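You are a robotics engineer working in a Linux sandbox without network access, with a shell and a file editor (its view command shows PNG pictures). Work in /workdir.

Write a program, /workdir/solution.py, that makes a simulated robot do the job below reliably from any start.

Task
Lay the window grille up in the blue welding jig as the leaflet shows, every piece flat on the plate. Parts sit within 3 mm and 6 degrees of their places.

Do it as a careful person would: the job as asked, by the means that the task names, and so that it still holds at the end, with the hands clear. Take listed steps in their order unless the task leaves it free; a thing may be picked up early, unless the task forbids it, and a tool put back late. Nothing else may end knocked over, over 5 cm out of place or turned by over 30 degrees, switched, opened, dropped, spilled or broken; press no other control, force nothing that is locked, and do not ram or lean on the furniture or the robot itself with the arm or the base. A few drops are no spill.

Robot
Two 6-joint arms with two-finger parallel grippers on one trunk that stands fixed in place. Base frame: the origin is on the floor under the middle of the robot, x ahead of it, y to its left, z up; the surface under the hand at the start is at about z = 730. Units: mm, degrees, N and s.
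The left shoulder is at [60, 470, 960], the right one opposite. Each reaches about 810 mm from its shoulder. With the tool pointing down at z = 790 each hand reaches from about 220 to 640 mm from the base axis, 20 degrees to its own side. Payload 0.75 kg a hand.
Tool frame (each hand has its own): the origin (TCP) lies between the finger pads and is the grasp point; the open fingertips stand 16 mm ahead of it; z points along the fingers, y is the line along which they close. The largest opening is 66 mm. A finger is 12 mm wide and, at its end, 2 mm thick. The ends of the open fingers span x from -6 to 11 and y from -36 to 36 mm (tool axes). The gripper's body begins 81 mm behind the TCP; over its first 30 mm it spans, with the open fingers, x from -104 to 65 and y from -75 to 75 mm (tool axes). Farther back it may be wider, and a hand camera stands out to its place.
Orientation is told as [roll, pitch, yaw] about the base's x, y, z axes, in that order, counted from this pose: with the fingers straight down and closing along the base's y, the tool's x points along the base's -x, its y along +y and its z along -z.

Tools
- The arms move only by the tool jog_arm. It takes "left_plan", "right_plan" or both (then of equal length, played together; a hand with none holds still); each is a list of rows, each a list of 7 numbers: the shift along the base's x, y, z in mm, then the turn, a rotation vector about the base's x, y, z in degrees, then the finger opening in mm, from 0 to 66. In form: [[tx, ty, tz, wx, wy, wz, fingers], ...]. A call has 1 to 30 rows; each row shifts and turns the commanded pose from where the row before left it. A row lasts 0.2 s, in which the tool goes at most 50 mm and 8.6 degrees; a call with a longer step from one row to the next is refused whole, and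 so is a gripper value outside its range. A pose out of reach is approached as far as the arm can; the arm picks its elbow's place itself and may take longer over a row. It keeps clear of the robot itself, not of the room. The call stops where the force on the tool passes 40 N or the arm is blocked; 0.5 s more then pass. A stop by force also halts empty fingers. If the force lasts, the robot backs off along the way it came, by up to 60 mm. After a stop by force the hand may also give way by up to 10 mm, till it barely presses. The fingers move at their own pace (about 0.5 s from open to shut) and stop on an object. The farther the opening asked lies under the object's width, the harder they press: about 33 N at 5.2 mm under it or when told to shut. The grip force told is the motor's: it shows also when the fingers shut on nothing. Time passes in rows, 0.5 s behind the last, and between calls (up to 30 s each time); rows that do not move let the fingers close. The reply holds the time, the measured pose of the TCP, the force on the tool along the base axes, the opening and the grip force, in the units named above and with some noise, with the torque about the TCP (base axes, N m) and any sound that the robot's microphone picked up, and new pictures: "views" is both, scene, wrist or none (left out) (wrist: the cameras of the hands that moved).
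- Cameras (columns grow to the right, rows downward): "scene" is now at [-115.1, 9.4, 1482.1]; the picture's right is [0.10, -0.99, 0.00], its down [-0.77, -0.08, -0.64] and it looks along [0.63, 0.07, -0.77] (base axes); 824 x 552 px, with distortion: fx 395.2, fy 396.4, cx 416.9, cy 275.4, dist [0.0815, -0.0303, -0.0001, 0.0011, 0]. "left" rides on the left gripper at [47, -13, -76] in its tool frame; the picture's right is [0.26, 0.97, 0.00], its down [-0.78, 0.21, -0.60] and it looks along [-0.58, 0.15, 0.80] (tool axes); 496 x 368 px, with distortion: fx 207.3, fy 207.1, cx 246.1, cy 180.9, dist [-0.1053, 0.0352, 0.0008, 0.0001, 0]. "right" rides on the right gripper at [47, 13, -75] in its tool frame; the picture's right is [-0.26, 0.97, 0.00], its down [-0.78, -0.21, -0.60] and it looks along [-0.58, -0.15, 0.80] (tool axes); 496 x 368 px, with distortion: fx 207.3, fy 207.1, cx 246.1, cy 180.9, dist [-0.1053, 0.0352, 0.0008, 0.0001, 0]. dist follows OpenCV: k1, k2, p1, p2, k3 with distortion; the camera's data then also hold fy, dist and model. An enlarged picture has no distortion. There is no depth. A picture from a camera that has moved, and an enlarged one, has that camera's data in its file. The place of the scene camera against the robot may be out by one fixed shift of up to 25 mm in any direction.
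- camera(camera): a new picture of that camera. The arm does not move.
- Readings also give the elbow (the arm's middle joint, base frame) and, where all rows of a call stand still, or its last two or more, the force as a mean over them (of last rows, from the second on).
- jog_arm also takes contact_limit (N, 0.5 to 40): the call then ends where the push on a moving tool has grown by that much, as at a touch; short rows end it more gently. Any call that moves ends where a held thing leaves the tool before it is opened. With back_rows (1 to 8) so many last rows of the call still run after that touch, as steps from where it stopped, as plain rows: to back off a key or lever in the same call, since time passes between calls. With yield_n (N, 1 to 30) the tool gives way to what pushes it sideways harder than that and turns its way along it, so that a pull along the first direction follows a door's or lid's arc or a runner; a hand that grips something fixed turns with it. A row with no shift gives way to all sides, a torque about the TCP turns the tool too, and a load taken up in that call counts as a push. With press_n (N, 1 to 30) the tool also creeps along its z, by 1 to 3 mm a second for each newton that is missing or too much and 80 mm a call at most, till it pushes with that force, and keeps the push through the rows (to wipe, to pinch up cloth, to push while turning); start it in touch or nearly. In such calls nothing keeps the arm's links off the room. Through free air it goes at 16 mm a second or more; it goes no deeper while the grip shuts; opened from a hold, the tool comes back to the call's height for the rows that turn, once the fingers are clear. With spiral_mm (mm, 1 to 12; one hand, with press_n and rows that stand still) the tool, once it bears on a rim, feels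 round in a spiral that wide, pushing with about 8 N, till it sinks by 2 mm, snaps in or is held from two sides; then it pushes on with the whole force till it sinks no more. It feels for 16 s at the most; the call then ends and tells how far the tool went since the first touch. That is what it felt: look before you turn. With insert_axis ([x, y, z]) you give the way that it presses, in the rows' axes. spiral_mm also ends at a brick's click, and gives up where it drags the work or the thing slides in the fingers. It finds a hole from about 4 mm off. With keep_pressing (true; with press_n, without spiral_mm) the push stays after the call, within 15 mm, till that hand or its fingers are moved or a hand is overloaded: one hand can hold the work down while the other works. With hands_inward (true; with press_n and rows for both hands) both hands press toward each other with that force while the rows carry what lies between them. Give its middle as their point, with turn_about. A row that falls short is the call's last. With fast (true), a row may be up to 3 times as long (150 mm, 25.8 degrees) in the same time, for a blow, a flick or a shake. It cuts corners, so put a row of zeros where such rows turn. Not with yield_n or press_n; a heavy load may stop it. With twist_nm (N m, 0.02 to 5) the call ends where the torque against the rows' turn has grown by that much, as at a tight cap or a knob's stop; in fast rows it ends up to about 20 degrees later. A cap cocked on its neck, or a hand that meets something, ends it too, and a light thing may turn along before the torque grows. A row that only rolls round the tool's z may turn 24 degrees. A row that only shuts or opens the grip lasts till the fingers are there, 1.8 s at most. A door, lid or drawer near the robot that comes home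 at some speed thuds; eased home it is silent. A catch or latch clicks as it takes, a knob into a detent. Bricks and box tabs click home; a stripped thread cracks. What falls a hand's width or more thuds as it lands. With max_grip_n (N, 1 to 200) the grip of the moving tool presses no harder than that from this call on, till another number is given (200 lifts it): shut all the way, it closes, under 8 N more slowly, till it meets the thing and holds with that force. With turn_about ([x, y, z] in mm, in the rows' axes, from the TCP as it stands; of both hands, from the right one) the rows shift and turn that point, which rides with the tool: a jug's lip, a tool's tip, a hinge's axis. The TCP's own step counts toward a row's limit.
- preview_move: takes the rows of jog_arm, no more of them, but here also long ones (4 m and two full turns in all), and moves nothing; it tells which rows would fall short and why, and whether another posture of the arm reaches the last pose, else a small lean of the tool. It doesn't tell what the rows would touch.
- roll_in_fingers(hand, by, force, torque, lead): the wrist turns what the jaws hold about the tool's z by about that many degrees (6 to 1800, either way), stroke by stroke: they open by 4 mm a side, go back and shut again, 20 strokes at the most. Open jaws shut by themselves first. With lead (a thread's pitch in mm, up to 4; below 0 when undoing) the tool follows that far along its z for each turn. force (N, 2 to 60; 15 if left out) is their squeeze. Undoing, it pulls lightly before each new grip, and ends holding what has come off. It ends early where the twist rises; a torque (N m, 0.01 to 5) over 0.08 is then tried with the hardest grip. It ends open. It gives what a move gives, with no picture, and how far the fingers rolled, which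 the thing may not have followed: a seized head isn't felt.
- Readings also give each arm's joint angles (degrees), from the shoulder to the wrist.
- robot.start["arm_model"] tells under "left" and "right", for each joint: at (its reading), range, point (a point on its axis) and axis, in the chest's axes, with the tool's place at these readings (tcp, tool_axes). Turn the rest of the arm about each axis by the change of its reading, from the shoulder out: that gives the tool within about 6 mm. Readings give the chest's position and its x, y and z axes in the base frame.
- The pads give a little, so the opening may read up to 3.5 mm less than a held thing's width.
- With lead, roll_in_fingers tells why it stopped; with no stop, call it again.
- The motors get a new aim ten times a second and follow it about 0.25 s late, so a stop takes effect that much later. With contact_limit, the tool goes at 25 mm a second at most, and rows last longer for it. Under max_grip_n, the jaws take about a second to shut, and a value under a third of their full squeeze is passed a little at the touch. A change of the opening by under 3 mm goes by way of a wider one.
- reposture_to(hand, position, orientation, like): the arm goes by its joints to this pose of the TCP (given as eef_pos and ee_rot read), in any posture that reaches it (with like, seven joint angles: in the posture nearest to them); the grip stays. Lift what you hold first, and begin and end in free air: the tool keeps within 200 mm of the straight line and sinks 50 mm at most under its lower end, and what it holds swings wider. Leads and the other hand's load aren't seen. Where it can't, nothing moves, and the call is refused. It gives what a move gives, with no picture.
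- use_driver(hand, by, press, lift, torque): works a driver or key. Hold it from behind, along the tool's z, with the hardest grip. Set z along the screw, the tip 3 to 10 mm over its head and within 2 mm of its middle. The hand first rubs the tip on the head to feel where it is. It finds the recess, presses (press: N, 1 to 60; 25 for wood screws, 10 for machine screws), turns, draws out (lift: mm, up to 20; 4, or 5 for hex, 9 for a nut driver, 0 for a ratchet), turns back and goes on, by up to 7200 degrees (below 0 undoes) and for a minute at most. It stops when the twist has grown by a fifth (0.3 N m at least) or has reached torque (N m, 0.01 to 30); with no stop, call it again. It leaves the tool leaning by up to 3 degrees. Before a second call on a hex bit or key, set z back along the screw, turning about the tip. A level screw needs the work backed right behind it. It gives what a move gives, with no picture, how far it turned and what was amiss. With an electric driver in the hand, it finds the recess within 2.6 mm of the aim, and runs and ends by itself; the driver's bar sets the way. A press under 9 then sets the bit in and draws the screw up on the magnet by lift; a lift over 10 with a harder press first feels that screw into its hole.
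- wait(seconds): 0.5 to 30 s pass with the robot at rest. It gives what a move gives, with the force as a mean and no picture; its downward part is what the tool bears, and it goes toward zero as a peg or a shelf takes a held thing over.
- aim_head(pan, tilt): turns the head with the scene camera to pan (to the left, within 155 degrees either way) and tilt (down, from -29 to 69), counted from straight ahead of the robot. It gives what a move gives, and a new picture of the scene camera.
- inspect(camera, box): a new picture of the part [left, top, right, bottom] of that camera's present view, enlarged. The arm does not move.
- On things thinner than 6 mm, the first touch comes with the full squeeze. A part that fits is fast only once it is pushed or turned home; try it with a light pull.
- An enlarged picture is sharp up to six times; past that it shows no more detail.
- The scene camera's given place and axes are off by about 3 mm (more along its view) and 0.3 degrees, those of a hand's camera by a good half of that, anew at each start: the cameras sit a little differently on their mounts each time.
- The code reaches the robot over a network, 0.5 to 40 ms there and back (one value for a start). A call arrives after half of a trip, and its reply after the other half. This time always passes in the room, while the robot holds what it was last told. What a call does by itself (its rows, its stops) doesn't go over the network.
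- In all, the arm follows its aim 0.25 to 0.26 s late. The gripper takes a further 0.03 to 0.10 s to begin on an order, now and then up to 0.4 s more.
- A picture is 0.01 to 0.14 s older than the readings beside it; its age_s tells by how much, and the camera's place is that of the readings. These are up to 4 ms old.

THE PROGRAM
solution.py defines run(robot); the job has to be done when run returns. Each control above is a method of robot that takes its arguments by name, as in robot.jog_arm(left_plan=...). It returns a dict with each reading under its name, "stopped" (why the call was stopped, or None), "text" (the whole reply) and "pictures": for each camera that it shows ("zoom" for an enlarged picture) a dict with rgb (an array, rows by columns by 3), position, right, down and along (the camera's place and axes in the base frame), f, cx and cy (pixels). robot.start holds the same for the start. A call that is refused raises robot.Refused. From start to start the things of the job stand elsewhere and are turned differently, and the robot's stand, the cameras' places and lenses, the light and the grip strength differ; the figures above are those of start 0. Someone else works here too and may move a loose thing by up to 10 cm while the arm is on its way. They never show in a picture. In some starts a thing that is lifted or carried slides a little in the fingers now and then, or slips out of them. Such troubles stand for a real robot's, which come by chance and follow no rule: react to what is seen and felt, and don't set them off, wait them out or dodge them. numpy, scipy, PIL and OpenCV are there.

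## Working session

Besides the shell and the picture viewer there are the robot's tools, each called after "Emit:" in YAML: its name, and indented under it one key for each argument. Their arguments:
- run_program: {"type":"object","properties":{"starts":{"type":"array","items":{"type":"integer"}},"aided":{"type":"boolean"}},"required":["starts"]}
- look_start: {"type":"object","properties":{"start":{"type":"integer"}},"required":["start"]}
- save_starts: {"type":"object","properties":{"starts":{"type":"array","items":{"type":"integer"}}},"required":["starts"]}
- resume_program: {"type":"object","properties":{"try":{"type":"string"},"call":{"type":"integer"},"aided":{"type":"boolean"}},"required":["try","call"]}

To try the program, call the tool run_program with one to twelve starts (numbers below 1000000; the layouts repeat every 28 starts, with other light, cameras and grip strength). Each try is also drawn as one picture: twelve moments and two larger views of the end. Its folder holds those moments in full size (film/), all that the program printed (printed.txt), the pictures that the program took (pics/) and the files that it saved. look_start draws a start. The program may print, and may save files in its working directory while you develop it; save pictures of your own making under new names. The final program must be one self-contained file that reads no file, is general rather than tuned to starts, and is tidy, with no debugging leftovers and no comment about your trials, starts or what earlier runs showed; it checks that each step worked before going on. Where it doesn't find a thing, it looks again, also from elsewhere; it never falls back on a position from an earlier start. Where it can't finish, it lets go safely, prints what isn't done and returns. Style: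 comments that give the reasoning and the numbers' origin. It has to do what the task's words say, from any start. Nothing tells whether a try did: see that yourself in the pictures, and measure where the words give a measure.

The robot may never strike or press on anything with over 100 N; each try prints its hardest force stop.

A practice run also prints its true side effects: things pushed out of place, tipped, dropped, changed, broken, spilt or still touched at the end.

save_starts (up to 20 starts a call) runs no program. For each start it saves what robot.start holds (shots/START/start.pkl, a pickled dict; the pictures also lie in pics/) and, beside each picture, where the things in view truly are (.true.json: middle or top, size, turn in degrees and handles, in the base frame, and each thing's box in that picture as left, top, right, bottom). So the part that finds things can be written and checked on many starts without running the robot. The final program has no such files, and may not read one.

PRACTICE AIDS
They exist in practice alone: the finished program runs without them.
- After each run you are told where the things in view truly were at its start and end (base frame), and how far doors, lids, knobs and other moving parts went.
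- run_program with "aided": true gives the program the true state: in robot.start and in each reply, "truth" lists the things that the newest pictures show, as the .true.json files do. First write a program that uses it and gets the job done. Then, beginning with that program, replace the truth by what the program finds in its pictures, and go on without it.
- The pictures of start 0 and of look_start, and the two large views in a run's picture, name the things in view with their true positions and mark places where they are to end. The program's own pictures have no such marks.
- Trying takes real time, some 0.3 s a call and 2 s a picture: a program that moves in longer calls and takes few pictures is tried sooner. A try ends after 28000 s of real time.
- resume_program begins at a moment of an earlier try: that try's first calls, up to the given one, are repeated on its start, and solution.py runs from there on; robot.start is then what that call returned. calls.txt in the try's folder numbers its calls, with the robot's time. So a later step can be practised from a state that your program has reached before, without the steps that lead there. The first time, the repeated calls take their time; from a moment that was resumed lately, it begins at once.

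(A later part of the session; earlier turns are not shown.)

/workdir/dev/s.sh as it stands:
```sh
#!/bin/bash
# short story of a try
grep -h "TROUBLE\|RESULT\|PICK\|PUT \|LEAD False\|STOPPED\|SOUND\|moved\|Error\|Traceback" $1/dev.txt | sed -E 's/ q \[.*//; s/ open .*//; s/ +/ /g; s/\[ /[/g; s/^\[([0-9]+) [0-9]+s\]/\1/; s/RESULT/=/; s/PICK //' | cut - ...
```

```bash
cd /workdir; awk -F'[][ ]+' '$2>=596 && $2<=690' runs/027_start92/dev.txt | grep -v "slide\|travel" | cut -c1-260 | head -50; ls runs/027_start92/ck*; dev/s.sh runs/027_start92 150 | head -8
```

```text
[599 965s]    jig: hand s0.66 seen 1495 arm-world [ 0.4 -0.9  0.3  0.1  0.1  0.0] jig [ 409.3   11.5  179.7]
[599 965s]    fit grasp s [ 67  68] seen 762 d [-0.1 -0.1  0.2 -0.3 -0.4  0.2] sd [ 0.1  0.1  0.2  0.3  0.3  0.3] #104
[599 965s]    tip in part [-0.2  0.1  0.8] roll 1.3 lean 6.0
[599 965s]    in hand: off [ 0.7  0.3 -0.9  0.2  0.3  0.2] top 11.8
[599 965s] LEAD True
[600 968s]    fingers 59.8 -> 60.3 grip 0.1
[603 969s]    jig: hand s0.63 seen 3118 arm-world [-0.1 -1.0  0.2 -0.0  0.2  0.0] jig [ 409.3   11.5  179.7]
[603 969s]    fit laid s [ 82  48] seen 660 d [-0.8 -0.3  0.1  0.2 -0.0 -0.4] sd [ 0.1  0.1  0.1  0.2  0.2  0.3] #105
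[603 969s]    fit laid s [ 84  63] seen 662 d [-0.6 -0.2 -5.2  0.7 -2.5  0.6] sd [ 0.1  0.1  0.2  0.4  0.4  0.4] #106
[603 969s] RESULT OVAL ok [ 0.6  0.6  1.0] [ 0.6  0.2 -0.2]
[612 978s] survey jig [ 409.4   11.5  763.8    0.2    0.1  179.7] 13  empty 1
[612 978s]    slots [ 47]
[633 1060s] TROUBLE a round hoop is nowhere to be seen
[633 1060s]    fit last s [ 22] seen 285 d [-5.4 -0.4 -0.9 -4.2 -1.6  1.3] sd [ 1.7  1.4  0.9  1.4  1.7  2.9] #107
[641 1068s] survey jig [ 409.4   11.5  763.8    0.2    0.1  179.7] 13  empty 1
[641 1068s]    slots [ 41]
[663 1153s] TROUBLE a round hoop is nowhere to be seen
[663 1153s]    fit last s [ 44] seen 297 d [ 2.6  7.8  0.0 -0.1  0.0 -3.7] sd [ 1.8  0.5  0.3  0.2  0.2  0.7] #108
[671 1161s] survey jig [ 409.4   11.5  763.8    0.2    0.1  179.7] 13  empty 1
[671 1161s]    slots [ 42]
[684 1218s] checkpoint
[684 1218s] TROUBLE no hand can get at a round hoop
[684 1218s]    fit last s [ 4] seen 202 d [-1.1  1.1 -0.0  0.0  0.0 -0.0] sd [ 2.4  2.4  0.3  0.2  0.2  2.0] #109
runs/027_start92/ck124.pkl
runs/027_start92/ck156.pkl
runs/027_start92/ck184.pkl
runs/027_start92/ck201.pkl
runs/027_start92/ck230.pkl
runs/027_start92/ck268.pkl
runs/027_start92/ck294.pkl
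runs/027_start92/ck325.pkl
runs/027_start92/ck352.pkl
runs/027_start92/ck386.pkl
runs/027_start92/ck39.pkl
runs/027_start92/ck413.pkl
runs/027_start92/ck435.pkl
runs/027_start92/ck458.pkl
runs/027_start92/ck486.pkl
runs/027_start92/ck512.pkl
runs/027_start92/ck545.pkl
runs/027_start92/ck573.pkl
runs/027_start92/ck66.pkl
runs/027_start92/ck684.pkl
runs/027_start92/ck761.pkl
runs/027_start92/ck773.pkl
runs/027_start92/ck822.pkl
runs/027_start92/ck834.pkl
runs/027_start92/ck921.pkl
runs/027_start92/ck933.pkl
runs/027_start92/ck944.pkl
runs/027_start92/ck96.pkl
runs/027_start92/ck980.pkl
39 left OVAL(351,75,760 y-159 t15) roll 0 lean 5 w52
56 PUT OVAL(415,316,762 y-92 t0)
85 moved [408.7 12.5 763.8 -0.1 -0.0 -179.6]
96 left LONG(659,360,763 y-93 t0) roll -10 lean 5 w20
114 PUT LONG(607,536,750 y-30 t0)
124 left LONG(606,536,750 y-31 t0) roll 0 lean 5 w20
156 = LONG BAD [3.2 0.1 -0.3] [3.1 0.8 -0.3]
156 left LONG(407,100,773 y-0 t0) roll 0 lean -0 w20
```

```bash
cd /workdir; cat src/40_vision.py
```

```text
# ----------------------------------------------------------------------------------------------
# Seeing. Light and colour differ from day to day and the steel mirrors what is round it, so things
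# are known by their edges: a model's edges are laid over the picture and moved till they match.
# ----------------------------------------------------------------------------------------------

RANDOM = np.random.default_rng(0)
BINS = 8                     # edge directions that the coarse search tells apart
FAINT = 0.020                # step in log brightness per pixel that counts as half an edge


class View:
    """An undistorted picture, its camera's pose, and what stands in the way in it."""

    def __init__(self, picture, pose, cover=()):
        self.rgb, self.f = picture["rgb"], picture["f"]
        self.centre = np.array([picture["cx"], picture["cy"]])
        self.size = np.array(self.rgb.shape[1::-1])
        self.pose, self.cover = pose, list(cover)
        # Steps in brightness and in two colour differences; the logarithm makes them
        # independent of how strong and how tinted the light is.
        log = cv2.GaussianBlur(np.log(self.rgb.astype(np.float32) + 14), (0, 0), 0.7)
        mixed = cv2.transform(log, np.array([[0.33, 0.34, 0.33], [0.9, -0.9, 0], [0.4, 0.4, -0.8]]))
        gx, gy = (cv2.Scharr(mixed, -1, *order, scale=1 / 32) for order in ((1, 0), (0, 1)))
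        self.tensor = np.dstack([(gx * gx).sum(-1), (gx * gy).sum(-1), (gy * gy).sum(-1)])
        self.thin, self.maps = None, {}

    def pixels(self, points):
        local = carry(inv(self.pose), points)
        return local[..., :2] / np.maximum(local[..., 2:], 1) * self.f + self.centre

    def at_height(self, pixels, z):
        """Where the rays of these pixels meet the height z."""
        rays = np.c_[(pixels - self.centre) / self.f, np.ones(len(pixels))] @ self.pose[:3, :3].T
        return self.pose[:3, 3] + rays * ((z - self.pose[2, 3]) / np.minimum(rays[:, 2], -0.05))[:, None]

    def mute(self, body, pose):
        """Weakens the edges of a known thing till they speak neither for nor against another."""
        mask = np.zeros(self.tensor.shape[:2], np.uint8)
        for pixel in self.pixels(carry(pose, self.marks(body, pose, 1.0)[0])):
            cv2.circle(mask, tuple(np.rint(pixel).astype(int)), 4, 1, -1)
        excess = (self.tensor[..., 0] + self.tensor[..., 2]) / (0.9 * FAINT) ** 2
        self.tensor /= np.maximum(excess * mask, 1)[..., None]
        self.thin, self.maps = None, {}

    def mute_bare(self):
        """Weakens grain and scratches: from afar, parts and their shadows are darker than the bench."""
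        log = np.log(cv2.medianBlur(self.rgb, 3).astype(np.float32) + 14)
        smooth = cv2.morphologyEx(cv2.GaussianBlur(log, (0, 0), 1.5), cv2.MORPH_OPEN, np.ones((5, 5)))
        dark = (cv2.morphologyEx(smooth, cv2.MORPH_CLOSE, np.ones((75, 75))) - log).max(-1)
        dark = cv2.dilate(cv2.erode(dark, np.ones((2, 2))), np.ones((11, 11)))
        self.tensor *= np.clip(dark / 0.14 - 0.8, 0.25, 1)[..., None] ** 2
        self.thin, self.maps = None, {}

    def ridges(self):
        """Edges thinned to one pixel: their strength from 0 to 1, and the angle of their normals."""
        if self.thin is None:
            xx, xy, yy = cv2.split(cv2.GaussianBlur(self.tensor, (0, 0), 0.6))
            step = np.sqrt(np.hypot(xx - yy, 2 * xy))
            xx, xy, yy = cv2.split(cv2.GaussianBlur(self.tensor, (0, 0), 1.3))
            angle = np.arctan2(2 * xy, xx - yy) / 2
            grid = np.indices(step.shape, np.float32)
            beside = [cv2.remap(step, grid[1] + k * np.cos(angle), grid[0] + k * np.sin(angle), cv2.INTER_LINEAR)
                      for k in (-1, 1)]
            self.thin = (step >= np.maximum(*beside)) * step ** 2 / (step ** 2 + FAINT ** 2), angle
        return self.thin

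    def nearness(self, blur):
        """For each direction, a map of how near a strong edge is; it fades by e over blur pixels."""
        if blur not in self.maps:
            strength, angle = self.ridges()
            layers, cross = [], cv2.getStructuringElement(cv2.MORPH_CROSS, (3, 3))
            for k in range(BINS):
                layer = (255 * strength * np.clip(3.6 * np.cos(2 * angle - 2 * np.pi * k / BINS) - 2.2, 0, 1))
                layer = layer.astype(np.uint8)
                for i in range(int(2.5 * blur)):
                    wider = cv2.dilate(layer, cross if i % 2 else None)
                    layer = np.maximum(layer, cv2.convertScaleAbs(wider, alpha=np.exp(-1 / blur)))
                layer[[0, -1]] = layer[:, [0, -1]] = 0            # marks beyond the picture end up here
                layers.append(layer)
            self.maps[blur] = np.array(layers)
        return self.maps[blur]

    def marks(self, body, pose, spacing, covered=True):
        """Points on those edges of the body that this view shows, with the edges' directions."""
        eye = carry(inv(pose), self.pose[:3, 3])
        starts, runs, weights = [], [], []
        for shape, place in body:
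            a, b, first, second = np.moveaxis(shape.edges @ place[:3, :3].T, 1, 0)
            sight = unit(eye - place[:3, 3] - a)
            first, second = (first * sight).sum(1) > 0, (second * sight).sum(1) > 0
            weight = np.where(first & second, shape.sharp, first | second)
            starts.append(a[weight > 0] + place[:3, 3])
            runs.append((b - a)[weight > 0])
            weights.append(weight[weight > 0])
        starts, runs, weights = map(np.concatenate, (starts, runs, weights))
        # Marks are spread evenly along the edges as the eye sees them, so an edge seen end on has few.
        lengths = weights * norm(np.cross(runs, unit(eye - starts - runs / 2)), axis=1)
        ends = np.cumsum(lengths)
        along = np.arange(spacing / 2, ends[-1], spacing)
        edge = np.searchsorted(ends, along)
        points = starts[edge] + runs[edge] * ((ends[edge] - along) / lengths[edge])[:, None]
        pixels = self.pixels(carry(pose, points))
        seen = np.flatnonzero(((pixels > 4) & (pixels < self.size - 5)).all(1))
        for things, margin in ((placed(self.cover * covered, inv(pose)), 0.7), (body, -0.12)):
            for shape, place in things:
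                back = inv(place)
                seen = seen[~shape.hides(carry(back, points[seen]), carry(back, eye), margin)]
        return points[seen], unit(runs[edge[seen]])

    def match(self, points, tangents, poses, blur):
        """For each of a stack of poses, how near its marks come to like edges, from 0 to 1."""
        local = (inv(self.pose) @ poses).astype(np.float32)
        turned = local[:, :3, :3].swapaxes(1, 2)
        x, y, z = np.moveaxis(points.astype(np.float32) @ turned + local[:, None, :3, 3], -1, 0)
        dx, dy, dz = np.moveaxis(tangents.astype(np.float32) @ turned, -1, 0)
        direction = np.rint(np.arctan2(dx * z - x * dz, y * dz - dy * z) * (BINS / np.pi)).astype(int) % BINS
        scale = self.f / np.maximum(z, 1)
        column = np.clip(x * scale + self.centre[0] + 0.5, 0, self.size[0] - 1).astype(int)
        row = np.clip(y * scale + self.centre[1] + 0.5, 0, self.size[1] - 1).astype(int)
        return self.nearness(blur)[direction, row, column] @ (shares(tangents) / 255)

    def offsets(self, points, tangents, pose, reach):
        """How far, in mm across each mark, the likeliest edge lies, and how strong it is.

        Also gives how the marks move across themselves with the pose, and a pixel's size there.
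        """
        world, tangents = carry(pose, points), tangents @ pose[:3, :3].T
        sight = world - self.pose[:3, 3]
        across = unit(np.cross(sight, tangents))
        pixels = self.pixels(world)
        run = unit(self.pixels(world + 0.1 * tangents) - pixels)
        normal = np.c_[-run[:, 1], run[:, 0]]
        pixel = 0.1 / ((self.pixels(world + 0.1 * across) - pixels) * normal).sum(1)
        width = np.maximum(reach / abs(pixel), 1.0)[:, None]
        steps = np.arange(-np.ceil(4 * width.max()) - 1, np.ceil(4 * width.max()) + 2) / 2
        profile = 0
        for side in (-1.5, 0, 1.5):
            grid = (pixels + side * run)[:, None] + normal[:, None] * steps[:, None]
            profile = profile + cv2.remap(self.tensor, grid.astype(np.float32), None, cv2.INTER_LINEAR) / 3
        xx, xy, yy = np.moveaxis(profile, -1, 0)
        nx, ny = normal[:, :1], normal[:, 1:]
        step = np.sqrt(np.maximum((xx - yy) * (nx * nx - ny * ny) + 4 * xy * nx * ny, 0))
        step = ndimage.gaussian_filter1d(step, 1.0, axis=1)
        before, here, after = step[:, :-2], step[:, 1:-1], step[:, 2:]
        strength = (here >= before) * (here > after) * here ** 2 / (here ** 2 + FAINT ** 2)
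        best = np.argmax(strength * np.exp(-0.5 * (steps[1:-1] / width) ** 2), axis=1)
        before, here, after, strength = (v[np.arange(len(best)), best] for v in (before, here, after, strength))
        found = steps[1:-1][best] + np.clip((after - before) / (2 * here - before - after + 1e-9), -1, 1) / 4
        lever = np.radians(np.cross(world - pose[:3, 3], across))
        return found * pixel, strength, np.c_[across, lever], abs(pixel)


def shares(tangents):
    """Weights that give rare directions more say: a tube's short ends tell it from a mere line."""
    weights = ((tangents @ tangents.T) ** 16).sum(1) ** -0.5
    return weights / weights.sum()


def spread(shifts, turns, frame=None):
    """How uncertain a pose is, in mm and degrees along the axes of frame (else the world's)."""
    axes = np.eye(3) if frame is None else frame[:3, :3]
    return np.kron(np.eye(2), axes) * np.r_[np.broadcast_to(shifts, 3), np.broadcast_to(turns, 3)]


def scattered(pose, changes):
    """nudged() for many rows of six numbers at once."""
    poses = np.tile(pose, (len(changes), 1, 1))
    poses[:, :3, :3] = Rotation.from_rotvec(changes[:, 3:], degrees=True).as_matrix() @ pose[:3, :3]
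    poses[:, :3, 3] += changes[:, :3]
    return poses


class Fit:
    """A body's pose as the views show it, starting from a guess that is uncertain by doubt.

    support is the share of its visible edges that lie on edges of the pictures (of each picture:
    supports), seen their length in mm, and covariance what is left of the doubt.
    """

    def __init__(self, body, guess, doubt, views, search=True):
        self.body, self.guess, self.doubt, self.views = body, guess, doubt, views
        self.spacing = np.clip(max(shape.radius for shape, _ in body) / 18, 1.5, 2.5)
        self.settle(self.search() if search else np.zeros(6))

    def search(self):
        """Tries thousands of poses at random, in ever closer swarms round the best so far."""
        marks = [view.marks(self.body, self.guess, self.spacing) for view in self.views]
        picks = [RANDOM.permutation(len(points))[:140] for points, _ in marks]
        total = sum(map(len, picks))
        best = np.zeros((1, 6))
        if total < 8:
            return best[0]
        stray = norm(np.r_[self.doubt[:3].ravel(), np.radians(self.doubt[3:].ravel()) * 40]) / 2
        for scale, count in ((1.0, 2500), (0.45, 1200), (0.22, 700), (0.1, 500)):
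            tries = best[RANDOM.integers(len(best), size=count)] + scale * RANDOM.normal(size=(count, 6))
            tries = np.r_[best, tries]
            poses = scattered(self.guess, tries @ self.doubt.T)
            score = -0.004 * (tries ** 2).sum(1)
            for view, (points, tangents), pick in zip(self.views, marks, picks):
                if len(pick):
                    pixel = norm(carry(self.guess, points).mean(0) - view.pose[:3, 3]) / view.f
                    blur = min((2, 5, 12), key=lambda b: abs(np.log(b * pixel / (0.55 * scale * stray))))
                    score += view.match(points[pick], tangents[pick], poses, blur) * len(pick) / total
            best = tries[np.argsort(-score)[:count // 60]]
        return best[0]

    def settle(self, state):
        """Weighted least squares on the nearest edges, with an ever shorter reach."""
        for i, reach in enumerate((1.2, 0.8, 0.55, 0.4, 0.3)):
            pose = nudged(self.guess, self.doubt @ state)
            if i % 2 == 0:
                marks = [view.marks(self.body, pose, self.spacing) for view in self.views]
            normal, pull, hits = np.eye(6), -state, []
            for view, (points, tangents) in zip(self.views, marks):
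                if len(points) == 0:
                    hits.append(np.zeros(0))
                    continue
                offset, strength, slope, pixel = view.offsets(points, tangents, pose, reach)
                error = np.hypot(0.2, 0.4 * pixel)
                hit = strength / (1 + (offset / np.maximum(1.3 * reach, 2 * error)) ** 4)
                # Errors go together over some 15 mm of an edge, so so much counts as one reading.
                slope = slope @ self.doubt
                weighted = slope.T * hit * self.spacing / 15 / error ** 2
                normal, pull = normal + weighted @ slope, pull + weighted @ offset
                hits.append(hit)
            state = state + np.linalg.solve(normal, pull)
        self.pose = nudged(self.guess, self.doubt @ state)
        self.covariance = self.doubt @ inv(normal) @ self.doubt.T
        self.supports = [hit @ shares(tangents) if len(hit) else 0 for hit, (_, tangents) in zip(hits, marks)]
        counts = np.array([len(hit) for hit in hits])
        self.seen, self.support = counts.sum() * self.spacing, counts @ self.supports / max(counts.sum(), 1)
        self.surprise = norm(state)

    def error(self, direction):
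        """The standard deviation of the position along a direction."""
        return np.sqrt(direction @ self.covariance[:3, :3] @ direction)


def given_pose(picture):
    """The camera's pose as the picture tells it."""
    pose = shift(*picture["position"])
    pose[:3, :3] = Rotation.from_matrix(np.array([picture[k] for k in ("right", "down", "along")]).T).as_matrix()
    return pose


def stitched(pictures):
    """Enlargements from one camera pose, joined into one wide picture."""
    f = np.mean([p["f"] for p in pictures])
    spans = np.array([(np.array([[0, 0], p["rgb"].shape[1::-1]]) - [p["cx"], p["cy"]]) * f / p["f"] for p in pictures])
    low = spans[:, 0].min(0)
    size = tuple((spans[:, 1].max(0) - low).astype(int))
    total, weights = 0, 0
    for p, span in zip(pictures, spans):
        warp = np.c_[np.eye(2) * f / p["f"], span[0] - low]
        rows, columns = (np.minimum(np.arange(n) + 1, n - np.arange(n)) for n in p["rgb"].shape[:2])
        weight = cv2.warpAffine(np.minimum.outer(rows, columns).astype(np.float32), warp, size)[..., None] + 1e-4
        total = total + weight * cv2.warpAffine(p["rgb"], warp, size, flags=cv2.INTER_CUBIC,
                                                borderMode=cv2.BORDER_REPLICATE)
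        weights = weights + weight
    return dict(pictures[0], rgb=(total / weights).astype(np.uint8), f=f, cx=-low[0], cy=-low[1])
```

```bash
cd /workdir; sed -n '604,614p' runs/027_start92/calls.txt | cut -c1-150; ls runs/027_start92/pics | grep png | awk -F_ '$1>=625 && $1<=680' | tr '\n' ' '; cat dev/tail.py | head -150
```

```text
604 971.6 s jog_arm
605 977.7 s jog_arm
606 977.7 s inspect
607 977.7 s inspect
608 977.8 s inspect
609 977.8 s inspect
610 977.8 s inspect
611 977.8 s inspect
612 980.2 s inspect
613 995.7 s jog_arm
614 995.7 s inspect
631_zoom.png 634_zoom.png 635_zoom.png 644_zoom.png 645_zoom.png 648_zoom.png 649_zoom.png 652_zoom.png 653_zoom.png 654_zoom.png 655_zoom.png 656_zoom.png 657_zoom.png 658_zoom.png 660_zoom.png 662_zoom.png 665_zoom.png 667_zoom.png 669_zoom.png 672_zoom.png 674_zoom.png 676_zoom.png 678_zoom.png 680_zoom.png 

# ======== development only ========
import pickle, io, base64, time, traceback, sys
np.set_printoptions(suppress=True,precision=1,linewidth=220,floatmode='fixed',sign=' ')
class D: troubles=0; n=0; t=0; truth={}; f=None; fits=[]; job=None; pic=0; save=True; last=None
def log(*a):
    if D.f is None: D.f=open('dev.txt','w')
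    print('[%d %.0fs]'%(D.n,D.t),*a,file=D.f,flush=True)
class Proxy:
    def __init__(s,r): s.r=r; s.start=r.start; s.Refused=r.Refused
    def __getattr__(s,name):
        f=getattr(s.r,name)
        def call(**k):
            r=f(**k); D.n+=1; D.t=r.get('time',D.t); D.last=r
            if r.get('stopped'): log('STOPPED',name,r['stopped'])
            if 'sound' in r or 'thud' in r.get('text',''): log('SOUND',[l for l in r['text'].split('\n') if 'sound' in l or 'thud' in l])
            if r.get('truth'): D.truth=r['truth']
            return r
        return call
def short(k): return {'long mitred tube':'LONG','short mitred tube':'SHORT','square-cut tube':'BAR','brass square':'SQUARE','round hoop':'HOOP','brass oval':'OVAL'}[k.name]
def where(p): return '%s(%.0f,%.0f,%.0f y%.0f t%.0f)'%(short(p.kind),*p.pose[:3,3],heading(p.pose),tilt(p.pose))
_fit=Fit.__init__
def fit_init(s,*a,**k):
    _fit(s,*a,**k); D.fits.append(s); del D.fits[:-30]
Fit.__init__=fit_init
def snap(label,fit):
    log('   fit',label,'s',np.round(np.array(fit.supports)*100).astype(int),'seen %.0f'%fit.seen,'d',gap(fit.guess,fit.pose),'sd',np.sqrt(np.diag(fit.covariance)),'#%d'%D.pic)
    if not D.save: return
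    ims=[]
    for v in fit.views:
        im=v.rgb[:,:,::-1].copy(); k=736/im.shape[0] if im.shape[1]<900 else 1; im=cv2.resize(im,None,fx=k,fy=k,interpolation=cv2.INTER_CUBIC)
        p,t=v.marks(fit.body,fit.pose,2.5)
        if len(p):
            for u in (v.pixels(carry(fit.pose,p))+.5)*k-.5: cv2.circle(im,(int(u[0]*8),int(u[1]*8)),9,(0,0,255),-1,cv2.LINE_AA,3)
        ims.append(im[:736] if len(fit.views)>1 else im)
    cv2.imwrite('f%03d.jpg'%D.pic,np.hstack(ims),[1,85])
    if KEEP: pickle.dump([dict(rgb=v.rgb,f=v.f,cx=v.centre[0],cy=v.centre[1],pose=v.pose) for v in fit.views]+[fit.guess,fit.doubt,fit.pose],open('f%03d.pkl'%D.pic,'wb'))
    D.pic+=1
def wrap(cls,name,before=None,after=None):
    f=getattr(cls,name)
    def g(s,*a,**k):
        if before: before(s,*a,**k)
        r=f(s,*a,**k)
        if after: after(s,r,*a,**k)
        return r
    setattr(cls,name,g)
class Pk(pickle.Pickler):
    def persistent_id(s,o):
        if isinstance(o,Proxy): return 'robot'
        if isinstance(o,Kind): return 'k%d'%KINDS.index(o)
        if isinstance(o,Slot): return 's%d'%SLOTS.index(o)
        if isinstance(o,type) and o.__name__ in('Job','Arm','Part','Head'): return 'c'+o.__name__
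def load(b,robot):
    class U(pickle.Unpickler):
        def persistent_load(s,i): return robot if i=='robot' else KINDS[int(i[1:])] if i[0]=='k' else SLOTS[int(i[1:])] if i[0]=='s' else globals()[i[1:]]
    return U(io.BytesIO(b)).load()
def checkpoint(job,*a,**k):
    with open('ck%d.pkl'%D.n,'wb') as f: Pk(f).dump(job)
    log('checkpoint')
_tr=Trouble.__init__
def tr_init(s,*a):
    _tr(s,*a); log('TROUBLE',*a)
    if D.fits: snap('last',D.fits[-1])
    D.troubles+=1
    if D.troubles>MAX_TROUBLES: raise KeyboardInterrupt
Trouble.__init__=tr_init
def best_recent(body):
    fs=[]
    for f in D.fits[::-1]:
        if f.body is not body or f.views is not D.fits[-1].views: break
        fs.append(f)
    return fs
_play=play
def play(plans):
    _play(plans)
    with open('lag.txt','a') as f:
        for a in plans: print(D.n,sys._getframe(1).f_code.co_name,a.side,0 if a.part is None else 1,*np.round(np.r_[a.q,joints(a.side,a.command)-a.q,a.slack,D.last[a.side+'_wrist_force']],2),file=f)
wrap(Job,'advance',before=checkpoint)
wrap(Job,'survey',after=lambda j,r,*a:log('survey jig',numbers(j.jig),len(j.parts),' '.join(where(p) for p in j.loose_parts()),'empty',len(j.empty_slots())))
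wrap(Job,'calibrate',after=lambda j,r,a:log('calibrated',a.side,a.errors,gap(a.told_mount,a.mount)[:3]))
def pick_before(j,a,p,n,t):
    g=GRASPS[p.kind]; R=g.poses[n]
    log('PICK',a.side,where(p),'roll %.0f lean %.0f w%d open %.0f tip'%(np.degrees(np.arcsin(R[2,1])),np.degrees(np.arctan2(R[2,0],-R[2,2])),g.widths[n],g.openings[n]),carry(R,TIP),'q',a.solve(t))
wrap(Job,'pick',before=pick_before)
def home_before(a,goal,low):
    if a.part is None: snap('before grasp',D.fits[-1])
    D.goal=goal
wrap(Arm,'home_in',before=home_before)
wrap(Arm,'slide',after=lambda a,r,*g,**k:log('   slide',len(g),'miss',a.miss(g[-1]),'F',np.array(D.last[a.side+'_wrist_force']),'w',a.width) if VERBOSE else None)
wrap(Arm,'travel',after=lambda a,r,g,z:log('   travel miss',a.miss(g)) if VERBOSE else None)
wrap(Arm,'fingers',after=lambda a,r,o:log('   fingers',o,'->',a.width,'grip',D.last[a.side+'_grip_force']))
def mg_after(j,r,a,views,d):
    snap('grasp',max(best_recent(a.part.kind.body),key=worth)); log('   tip in part',carry(a.grasp,TIP),'roll %.1f lean %.1f'%(np.degrees(np.arcsin(a.grasp[2,1])),np.degrees(np.arctan2(a.grasp[2,0],-a.grasp[2,2]))))
wrap(Job,'measure_grasp',after=mg_after)
wrap(Job,"look_at_jig",after=lambda j,r,a,**k:log('   jig: hand s%.2f seen %.0f'%(D.fits[-1].support,D.fits[-1].seen),'arm-world',gap(j.jig,r[0]),'jig',numbers(j.jig)[[0,1,5]]))
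def lay_before(j,a,slot,way): D.part=a.part; log('LAY',a.side,short(slot.kind),slot.place[:2,3],'side',unit(way[1,:2,3]-slot.place[:2,3]),'q',a.solve(j.jig@way[0]@a.grasp))
def lay_after(j,r,a,slot,way):
    for f in best_recent(slot.kind.body)[::-1]: snap('laid',f)
    log('RESULT',short(slot.kind),'ok' if slot.holds(j.jig,D.part) else 'BAD',np.array(slot.misfit(j.jig,D.part.pose)),(inv(j.jig)@D.part.pose)[:3,3]-slot.place[:3,3])
    if not slot.holds(j.jig,D.part) and STOP_ON_BAD: raise KeyboardInterrupt
wrap(Job,'lay',before=lay_before,after=lay_after)
wrap(Job,'look_closer',before=lambda j,p,s:log('CLOSER',where(p)),after=lambda j,r,p,s:(snap('closer',max(best_recent(s.kind.body),key=worth)),log('RESULT closer',short(s.kind),'ok' if s.holds(j.jig,p) else 'BAD',np.array(s.misfit(j.jig,p.pose)))))
def sv_before(j,*a): D.slotfits=[]
def sv_after(j,r,*a): log('   slots',np.round(np.array(D.slotfits)*100).astype(int))
_fi2=Fit.__init__
def fit_init2(s,body,guess,doubt,views,**k):
    _fi2(s,body,guess,doubt,views,**k)
    if doubt is IN_SLOT and len(views)==1: D.slotfits.append(s.support)
Fit.__init__=fit_init2
wrap(Job,'survey',before=sv_before,after=sv_after)
wrap(Job,'in_hand',after=lambda j,r,a:log('   in hand: off',gap(D.way[-1],r[1]),'top %.1f'%(carry(r[1],a.part.kind.shape.points)[:,2].max()-20)))
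wrap(Job,'lead_in',before=lambda j,a,s,w:setattr(D,'way',w),after=lambda j,r,*a:log('LEAD',r))
def pd_before(j,a,*r): D.part=a.part; log('PUTTING',a.side,'roll %.0f'%np.degrees(np.arcsin(a.grasp[2,1])))
wrap(Job,'put_down',before=pd_before,after=lambda j,r,*a:log('PUT',where(D.part)))
wrap(Job,'move_jig',before=lambda j,g:(checkpoint(j),log('MOVE JIG',numbers(j.jig),numbers(g))),after=lambda j,r,g:log('moved',numbers(j.jig)))
wrap(Job,'jig_is_at',after=lambda j,r,p:log('   jig at',numbers(p)) if j.arms[0].opening==0 and j.arms[1].opening==0 else None)
def run(robot):
    rb=Proxy(robot); t0=time.time()
    try:
        if STATE:
            job=load(base64.b64decode(STATE),rb); D.n=FROM; [p.__dict__.setdefault('judged',p not in job.loose_parts()) for p in job.parts]; [(a.__dict__.setdefault('extra',0),a.__dict__.setdefault('calibrated',True)) for a in job.arms]
        else: job=Job(rb)
        D.job=job
        ENTRY(job)
    except KeyboardInterrupt: print('stopped on bad')
    except Exception: log(traceback.format_exc()); print(traceback.format_exc()[-200:])
    print('calls',D.n,'time %.0f real %.0f'%(D.t,time.time()-t0))
MAX_TROUBLES=16; STATE=None; FROM=0; VERBOSE=True; KEEP=True; STOP_ON_BAD=False
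ENTRY=lambda job: job.work()
wrap(Job,'rake',before=lambda j,a,p,s,e:log('PICK RAKE',a.side,where(p),'slant %.0f pull'%tilt(s),gap(s,e)[:2],'tip',carry(inv(p.pose)@s,TIP),'q',a.solve(s)))
wrap(Job,'snug',before=lambda j,a,s:log('PICK SNUG',np.array(s.misfit(j.jig,D.part.pose))))
```

```bash
cd /workdir; python3 -c "
from PIL import Image
ims=[Image.open('runs/027_start92/pics/%d_zoom.png'%i) for i in (658,)]
print(ims[0].size); ims[0].resize((1236,828),Image.BICUBIC).save('/tmp/a.png')"
```

```text
(824, 549)
```

View /tmp/a.png

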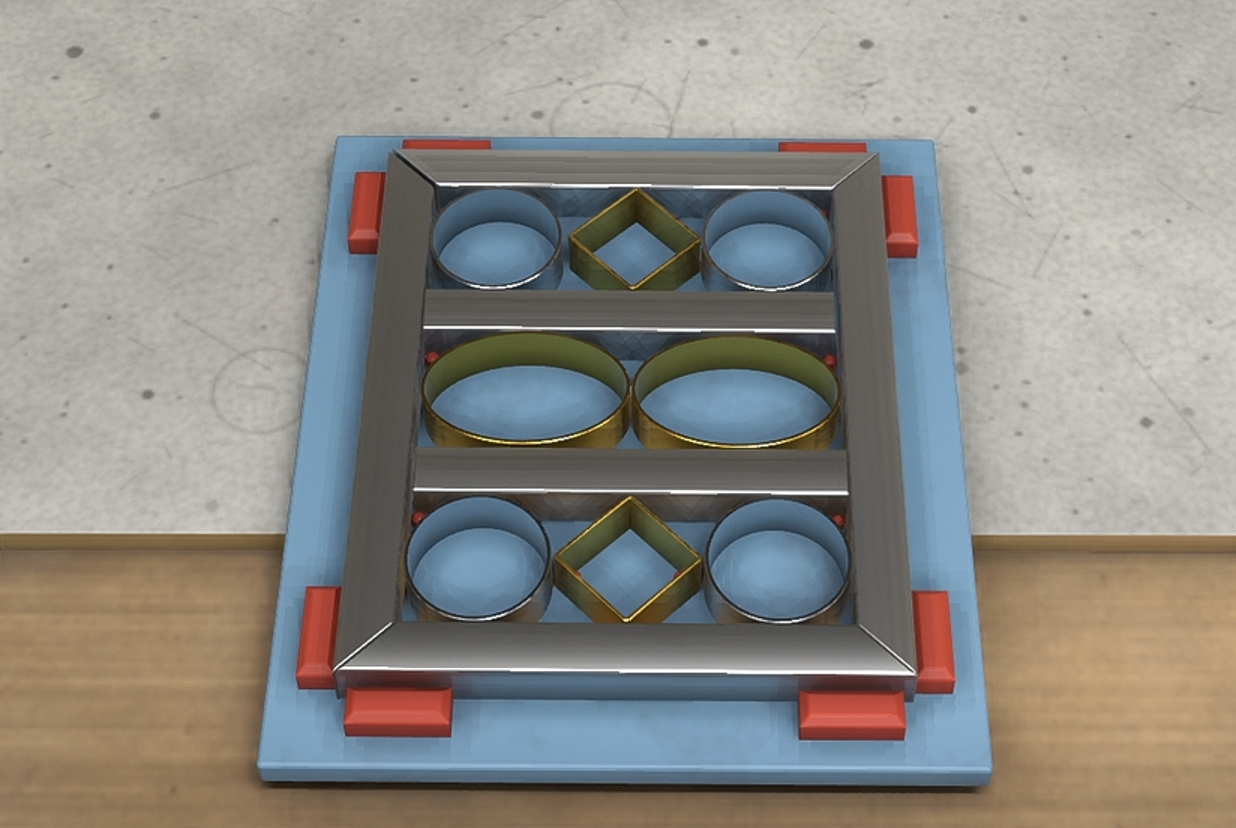

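```bash
cd /workdir; cat dev/go.sh; cat src/45_finding.py
```

```text
#!/bin/bash
# usage: go.sh test.py args : runs a test with all src modules loaded
t=$1; shift; cat /workdir/src/[0-9]*.py /workdir/dev/dbg.py $t > /tmp/_go_$$.py; PYTHONPATH=$PYTHONPATH:/workdir/dev python3 /tmp/_go_$$.py "$@"; rm /tmp/_go_$$.py


# ----------------------------------------------------------------------------------------------
# Finding the jig, the board and the parts with no guess to start from.
# ----------------------------------------------------------------------------------------------

TABLE_Z = 730.0
LYING = spread((3, 3, 0.3), (0.2, 0.2, 2))            # doubt of a part that lies flat on a known level
LEANING = spread((3, 3, 1), 3)


def within_reach(points):
    """On the bench the arms reach 780 mm; what lies beyond, like the leaflet's drawings, is no part of the job."""
    return np.min([norm(points[:, :2] - shoulder[:2], axis=1) for shoulder in SHOULDERS.values()], 0) < 780


def levelled(pose, z):
    return shift(pose[0, 3], pose[1, 3], z) @ turn(z=heading(pose))


def flat_poses(x, y, z, yaw):
    poses = np.tile(np.eye(4), (len(x), 1, 1))
    poses[:, :3, :3] = about(2, yaw)
    poses[:, 0, 3], poses[:, 1, 3], poses[:, 2, 3] = x, y, z
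    return poses


def rough_jig(view, z):
    """The jig from its blue plate. Its apparent size tells its height if z is only roughly known."""
    log = cv2.GaussianBlur(np.log(view.rgb.astype(np.float32) + 14), (0, 0), 2)
    blue = log[..., 2] - log[..., 0]
    # Halfway between the bluest hundredth of the picture and its greyer parts, whatever the cast.
    mask = blue > np.percentile(blue, [75, 99]).mean()
    count, labels, stats, _ = cv2.connectedComponentsWithStats(mask.astype(np.uint8))
    if count < 2:
        return None
    pixels = np.argwhere(labels == 1 + np.argmax(stats[1:, cv2.CC_STAT_AREA]))[:, ::-1]
    outline = cv2.convexHull(pixels.astype(np.float32))[:, 0]
    for _ in range(3):
        (x, y), (a, b), angle = cv2.minAreaRect(view.at_height(outline, z)[:, :2].astype(np.float32))
        # The plate's near face shows below its top and adds some 9 mm.
        z = view.pose[2, 3] - (view.pose[2, 3] - z) * (290 + 250 + 9) / (a + b)
    return shift(x + 4, y, z) @ turn(z=angle + 90 * (b > a))


def guesses(view, body, rest, lying, count, region=None):
    """Poses at which a body might lie, with their scores.

    Each guess puts a random point of the body's top outline on a random edge pixel, turned to
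    run along that edge. lying is how the body is turned over, and rest(poses) lays a stack of
    level poses down on whatever is under them.
    """
    strength, angle = view.ridges()
    rows, columns = np.nonzero(strength > 0.55)
    pixels, angle = np.c_[columns, rows].astype(float), angle[rows, columns]
    if region is not None:
        inside = region(pixels)
        pixels, angle = pixels[inside], angle[inside]
    if len(pixels) == 0:
        return np.zeros((0, 4, 4)), np.zeros(0)
    pick = RANDOM.integers(len(pixels), size=count)
    pixels, run = pixels[pick], np.c_[-np.sin(angle[pick]), np.cos(angle[pick])]
    edges = body[0][0].edges[:, :2] @ lying[:3, :3].T
    edges = edges[edges[..., 2].min(1) > edges[..., 2].max() - 1]
    lengths = norm(edges[:, 1] - edges[:, 0], axis=1)
    edges = edges[RANDOM.choice(len(edges), count, p=lengths / lengths.sum())]
    along = edges[:, 1] - edges[:, 0]
    anchor = edges[:, 0] + along * RANDOM.random((count, 1))
    yaw = 180 * RANDOM.integers(2, size=count) - np.degrees(np.arctan2(along[:, 1], along[:, 0]))
    height, middle = rest(shift(*view.at_height(pixels[:1], TABLE_Z)[0])[None])[0, 2, 3], None
    for _ in range(3):
        spot = view.at_height(pixels, height)
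        if middle is None:
            way = view.at_height(pixels + run, height) - spot
            yaw = yaw + np.degrees(np.arctan2(way[:, 1], way[:, 0]))
            middle = spot - (about(2, yaw) @ anchor[..., None])[..., 0]
        else:
            middle = middle + spot - reached
        poses = rest(flat_poses(middle[:, 0], middle[:, 1], 0, yaw))
        reached = carry(poses, anchor[:, None])[:, 0]
        height = reached[:, 2]
    poses = poses @ lying
    # What shows of the body depends on the side it is seen from, so guesses are scored in groups.
    eye = carry(inv(poses), view.pose[None, :3, 3])[:, 0]
    group = np.rint(unit(eye) * 2.5) @ [1, 7, 49]
    scores = np.zeros(count)
    spacing = max(shape.radius for shape, _ in body) / 8 + 2.5
    for key in np.unique(group):
        members = np.flatnonzero(group == key)
        typical = members[np.argmin(norm(view.pixels(poses[members, :3, 3]) - view.size / 2, axis=1))]
        points, tangents = view.marks(body, poses[typical], spacing, covered=False)
        if len(points) > 8:
            scores[members] = view.match(points, tangents, poses[members], 5)
    return poses, scores


def distinct(poses, scores, count, apart):
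    """The best poses of a stack that lie apart by so much along and across themselves."""
    poses, chosen = poses[np.argsort(-scores)], []
    while len(poses) and len(chosen) < count:
        chosen.append(poses[0])
        offset = poses[:, :3, 3] - poses[0, :3, 3]
        along = offset @ poses[0, :3, 0]
        poses = poses[(abs(along) > apart[0]) | (norm(offset, axis=1) ** 2 - along ** 2 > apart[1] ** 2)]
    return chosen


def resting(ground, points):
    """Lays level poses of a part down on the ground, flat or leaning on whatever is under them."""
    half = points.max(0)
    rim = points[ConvexHull(points[:, :2]).vertices, :2]
    rim = np.r_[rim, rim[:1]]
    along = np.r_[0, np.cumsum(norm(np.diff(rim, axis=0), axis=1))]
    foot = np.column_stack([np.interp(np.linspace(0, along[-1], 44)[1:], along, v) for v in rim.T]) / half[:2]

    def rest(poses):
        heights = ground.under(carry(poses, np.c_[foot * (half[:2] - 1), np.zeros(len(foot))]), 1)
        lows, rises = heights.max(1), np.zeros((len(poses), 2))
        # The underside is tipped, in ever smaller steps, about its highest support, and the tilt that
        # has the middle lowest is kept. Where flat and tipped are within 1 mm, either may be the case.
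        uneven = np.flatnonzero(np.ptp(heights, axis=1) > 2)
        heights, rise = heights[uneven], np.zeros((len(uneven), 2))
        least = lows[uneven] + half[2] + RANDOM.uniform(-1, 1, len(uneven))
        # It may also have caught on a corner before it got that far, so the greatest tilt varies, up to 33 degrees.
        needed, steepest = heights, np.minimum(RANDOM.uniform(0.15, 0.85, (len(uneven), 1)), 0.55)
        for step in 7 * 0.85 ** np.arange(16):
            rise = rise + step * foot[needed.argmax(1)]
            rise *= np.minimum(steepest / norm(rise / half[:2] + 1e-9, axis=1, keepdims=True), 1)
            needed = heights - rise @ foot.T
            middle = needed.max(1) + half[2] * np.sqrt(1 - ((rise / half[:2]) ** 2).sum(1))
            better = middle < least
            least[better], lows[uneven[better]], rises[uneven[better]] = middle[better], needed.max(1)[better], rise[better]
        angles = np.arcsin(rises / half[:2])
        tilted = poses.copy()
        tilted[:, :3, :3] = poses[:, :3, :3] @ Rotation.from_rotvec(np.c_[angles[:, 1], -angles[:, 0], 0 * lows]).as_matrix()
        tilted[:, 2, 3] = lows
        return tilted @ shift(z=half[2])
    return rest


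def overlap(first, first_pose, second, second_pose):
    """Whether two parts would be in each other's room, by more than the errors of seeing."""
    hulls = [cv2.convexHull(carry(pose, kind.shape.points)[:, :2].astype(np.float32))
             for kind, pose in ((first, first_pose), (second, second_pose))]
    return (abs(first_pose[2, 3] - second_pose[2, 3]) < 15
            and cv2.intersectConvexConvex(*hulls)[0] > 0.22 * min(map(cv2.contourArea, hulls)))


def worth(fit):
    """Edge found counts for a sighting and edge missed against it, so a part beats a piece of itself."""
    return (fit.support - 0.45) * fit.seen


def sightings(view, kind, ground, region, rolls):
    """Fits of one kind of part wherever it might lie, rolled over by each of these angles."""
    fits = []
    for lying in [turn(x=roll) for roll in rolls]:
        rest = resting(ground, carry(lying, kind.shape.points))
        batches = [guesses(view, kind.body, rest, lying, 12000, region) for _ in range(2 if kind.is_round else 5)]
        poses, scores = map(np.concatenate, zip(*batches))
        # A ring seen edge on would match any pair of lines.
        edge_on = (abs((unit(view.pose[:3, 3] - poses[:, :3, 3]) * poses[:, :3, 2]).sum(1)) < 0.25) & (not kind.is_tube)
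        ends = carry(poses, np.outer([-1, 1], [kind.shape.radius, 0, 0]))
        likely = (scores > 0.4) & within_reach(poses[:, :3, 3]) & ~edge_on & ground.spans(ends).all(1)
        level = abs((poses @ inv(lying))[:, 2, 2]) > 0.9999
        # Near an edge a level and a leaning guess can look alike, so both get their chance.
        for some, count, doubt in ((likely & level, 10, LYING), (likely & ~level, 7, LEANING)):
            for pose in distinct(poses[some], scores[some], count, (max(kind.shape.radius * 0.7, 14), 14)):
                fits.append(Fit(kind.body, pose, doubt, [view]))
    return fits


def chosen(options, wanted, taken):
    """The best sightings that overlap neither each other nor what is taken, as many of a kind as wanted."""
    found = []
    for kind, fit in sorted(options, key=lambda option: -worth(option[1])):
        if (fit.support > 0.5 and fit.seen > 250 and sum(other is kind for other, _ in found) < wanted[kind]
                and not any(overlap(kind, fit.pose, *other) for other in taken + found)):
            found.append((kind, fit.pose))
    return found


def find_bench(view, table_z):
    """The jig and the board. Also sets the view's camera level, which its given pose is not quite."""
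    guess = rough_jig(view, table_z + 2 * SLAB)
    if guess is None:
        return None
    fits = [Fit(JIG, guess @ turn(z=angle), spread((5, 5, 8), (0.4, 0.4, 1.5)), [view]) for angle in (0, 90)]
    fit = max(fits, key=lambda fit: fit.support)
    if fit.support < 0.5:
        return None
    jig = fit.pose
    poses, scores = guesses(view, BOARD, lambda poses: shift(z=jig[2, 3] - SLAB) @ poses, np.eye(4), 30000)
    fits = []
    for _ in range(2):
        under_jig = (abs(carry(inv(poses), jig[None, :3, 3])[:, 0, :2]) < BOARD_HALF).all(1)
        fits += [Fit(BOARD, pose, spread((4, 4, 2), (0.3, 0.3, 0.7)), [view])
                 for pose in distinct(poses[under_jig], scores[under_jig], 4, (12, 8))]
        if not fits or max(map(worth, fits)) < 100:
            return None
        # Its long edges may match while its ends do not, so it is also tried all along its length.
        board = max(fits, key=worth).pose
        poses = board @ np.array([shift(x) for x in range(-300, 300, 2)])
        scores = view.match(*view.marks(BOARD, board, 5), poses, 5)
    for _ in range(2):
        # Jig and board as one body span most of the picture and fix the camera's tilt and height well.
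        jig, board = levelled(jig, jig[2, 3]), levelled(board, jig[2, 3] - SLAB)
        both = Fit(JIG + placed(BOARD, inv(jig) @ board), jig, spread(4, 0.4), [view], search=False).pose
        view.pose = levelled(both, both[2, 3]) @ inv(both) @ view.pose
        board = levelled(levelled(both, 0) @ inv(jig) @ board, both[2, 3] - SLAB)
        flat = spread((2, 2, 0.01), (0.01, 0.01, 0.3))
        jig = Fit(JIG, levelled(both, both[2, 3]), flat, [view], search=False).pose
        board = Fit(BOARD, board, flat, [view], search=False).pose
    return jig, board


class Head:
    """The scene camera. It stays in one pose, and that pose defines the world."""

    def __init__(self, robot, pan, tilt_down):
        self.robot = robot
        lens = robot.aim_head(pan=pan, tilt=tilt_down)["pictures"]["scene"]
        self.told = self.pose = given_pose(lens)
        self.size = np.array(lens["rgb"].shape[1::-1])
        self.f, self.centre, self.bulge = lens["f"], np.array([lens["cx"], lens["cy"]]), lens.get("dist", (0, 0))[:2]

    def span(self, points):
        """The corners of the box that holds these points in the camera's own, distorted picture."""
        local = carry(inv(self.told), points)
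        flat = local[:, :2] / local[:, 2:]
        square_radius = np.minimum((flat ** 2).sum(1, keepdims=True), 2.5)
        pixels = flat * (1 + square_radius * (self.bulge[0] + square_radius * self.bulge[1])) * self.f + self.centre
        return pixels.min(0), pixels.max(0)

    def enlarged(self, middle, size):
        corner = np.clip(middle - size / 2, 0, self.size - size)
        return self.robot.inspect(camera="scene", box=[int(v) for v in (*corner, *corner + size)])["pictures"]["zoom"]

    def look(self, points, cover):
        """A view round these points; it is sharp up to six times."""
        low, high = self.span(points)
        share = np.clip(((high - low + 16) / self.size).max(), 1 / 6, 1)
        return View(self.enlarged((low + high) / 2, self.size * share), self.pose, cover)

    def survey(self):
        """All of the bench that the arms can reach, in six overlapping enlargements."""
        low, high = self.span(corners((220, 890), (-650, 620), [740]))
        size = self.size * min(max((high - low) / self.size / (2.8, 1.9)), 1)
        middles = itertools.product(*(np.linspace(low[k] + size[k] / 2, high[k] - size[k] / 2, 3 - k) for k in (0, 1)))
        return View(stitched([self.enlarged(np.array(middle), size) for middle in middles]), self.pose)
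```

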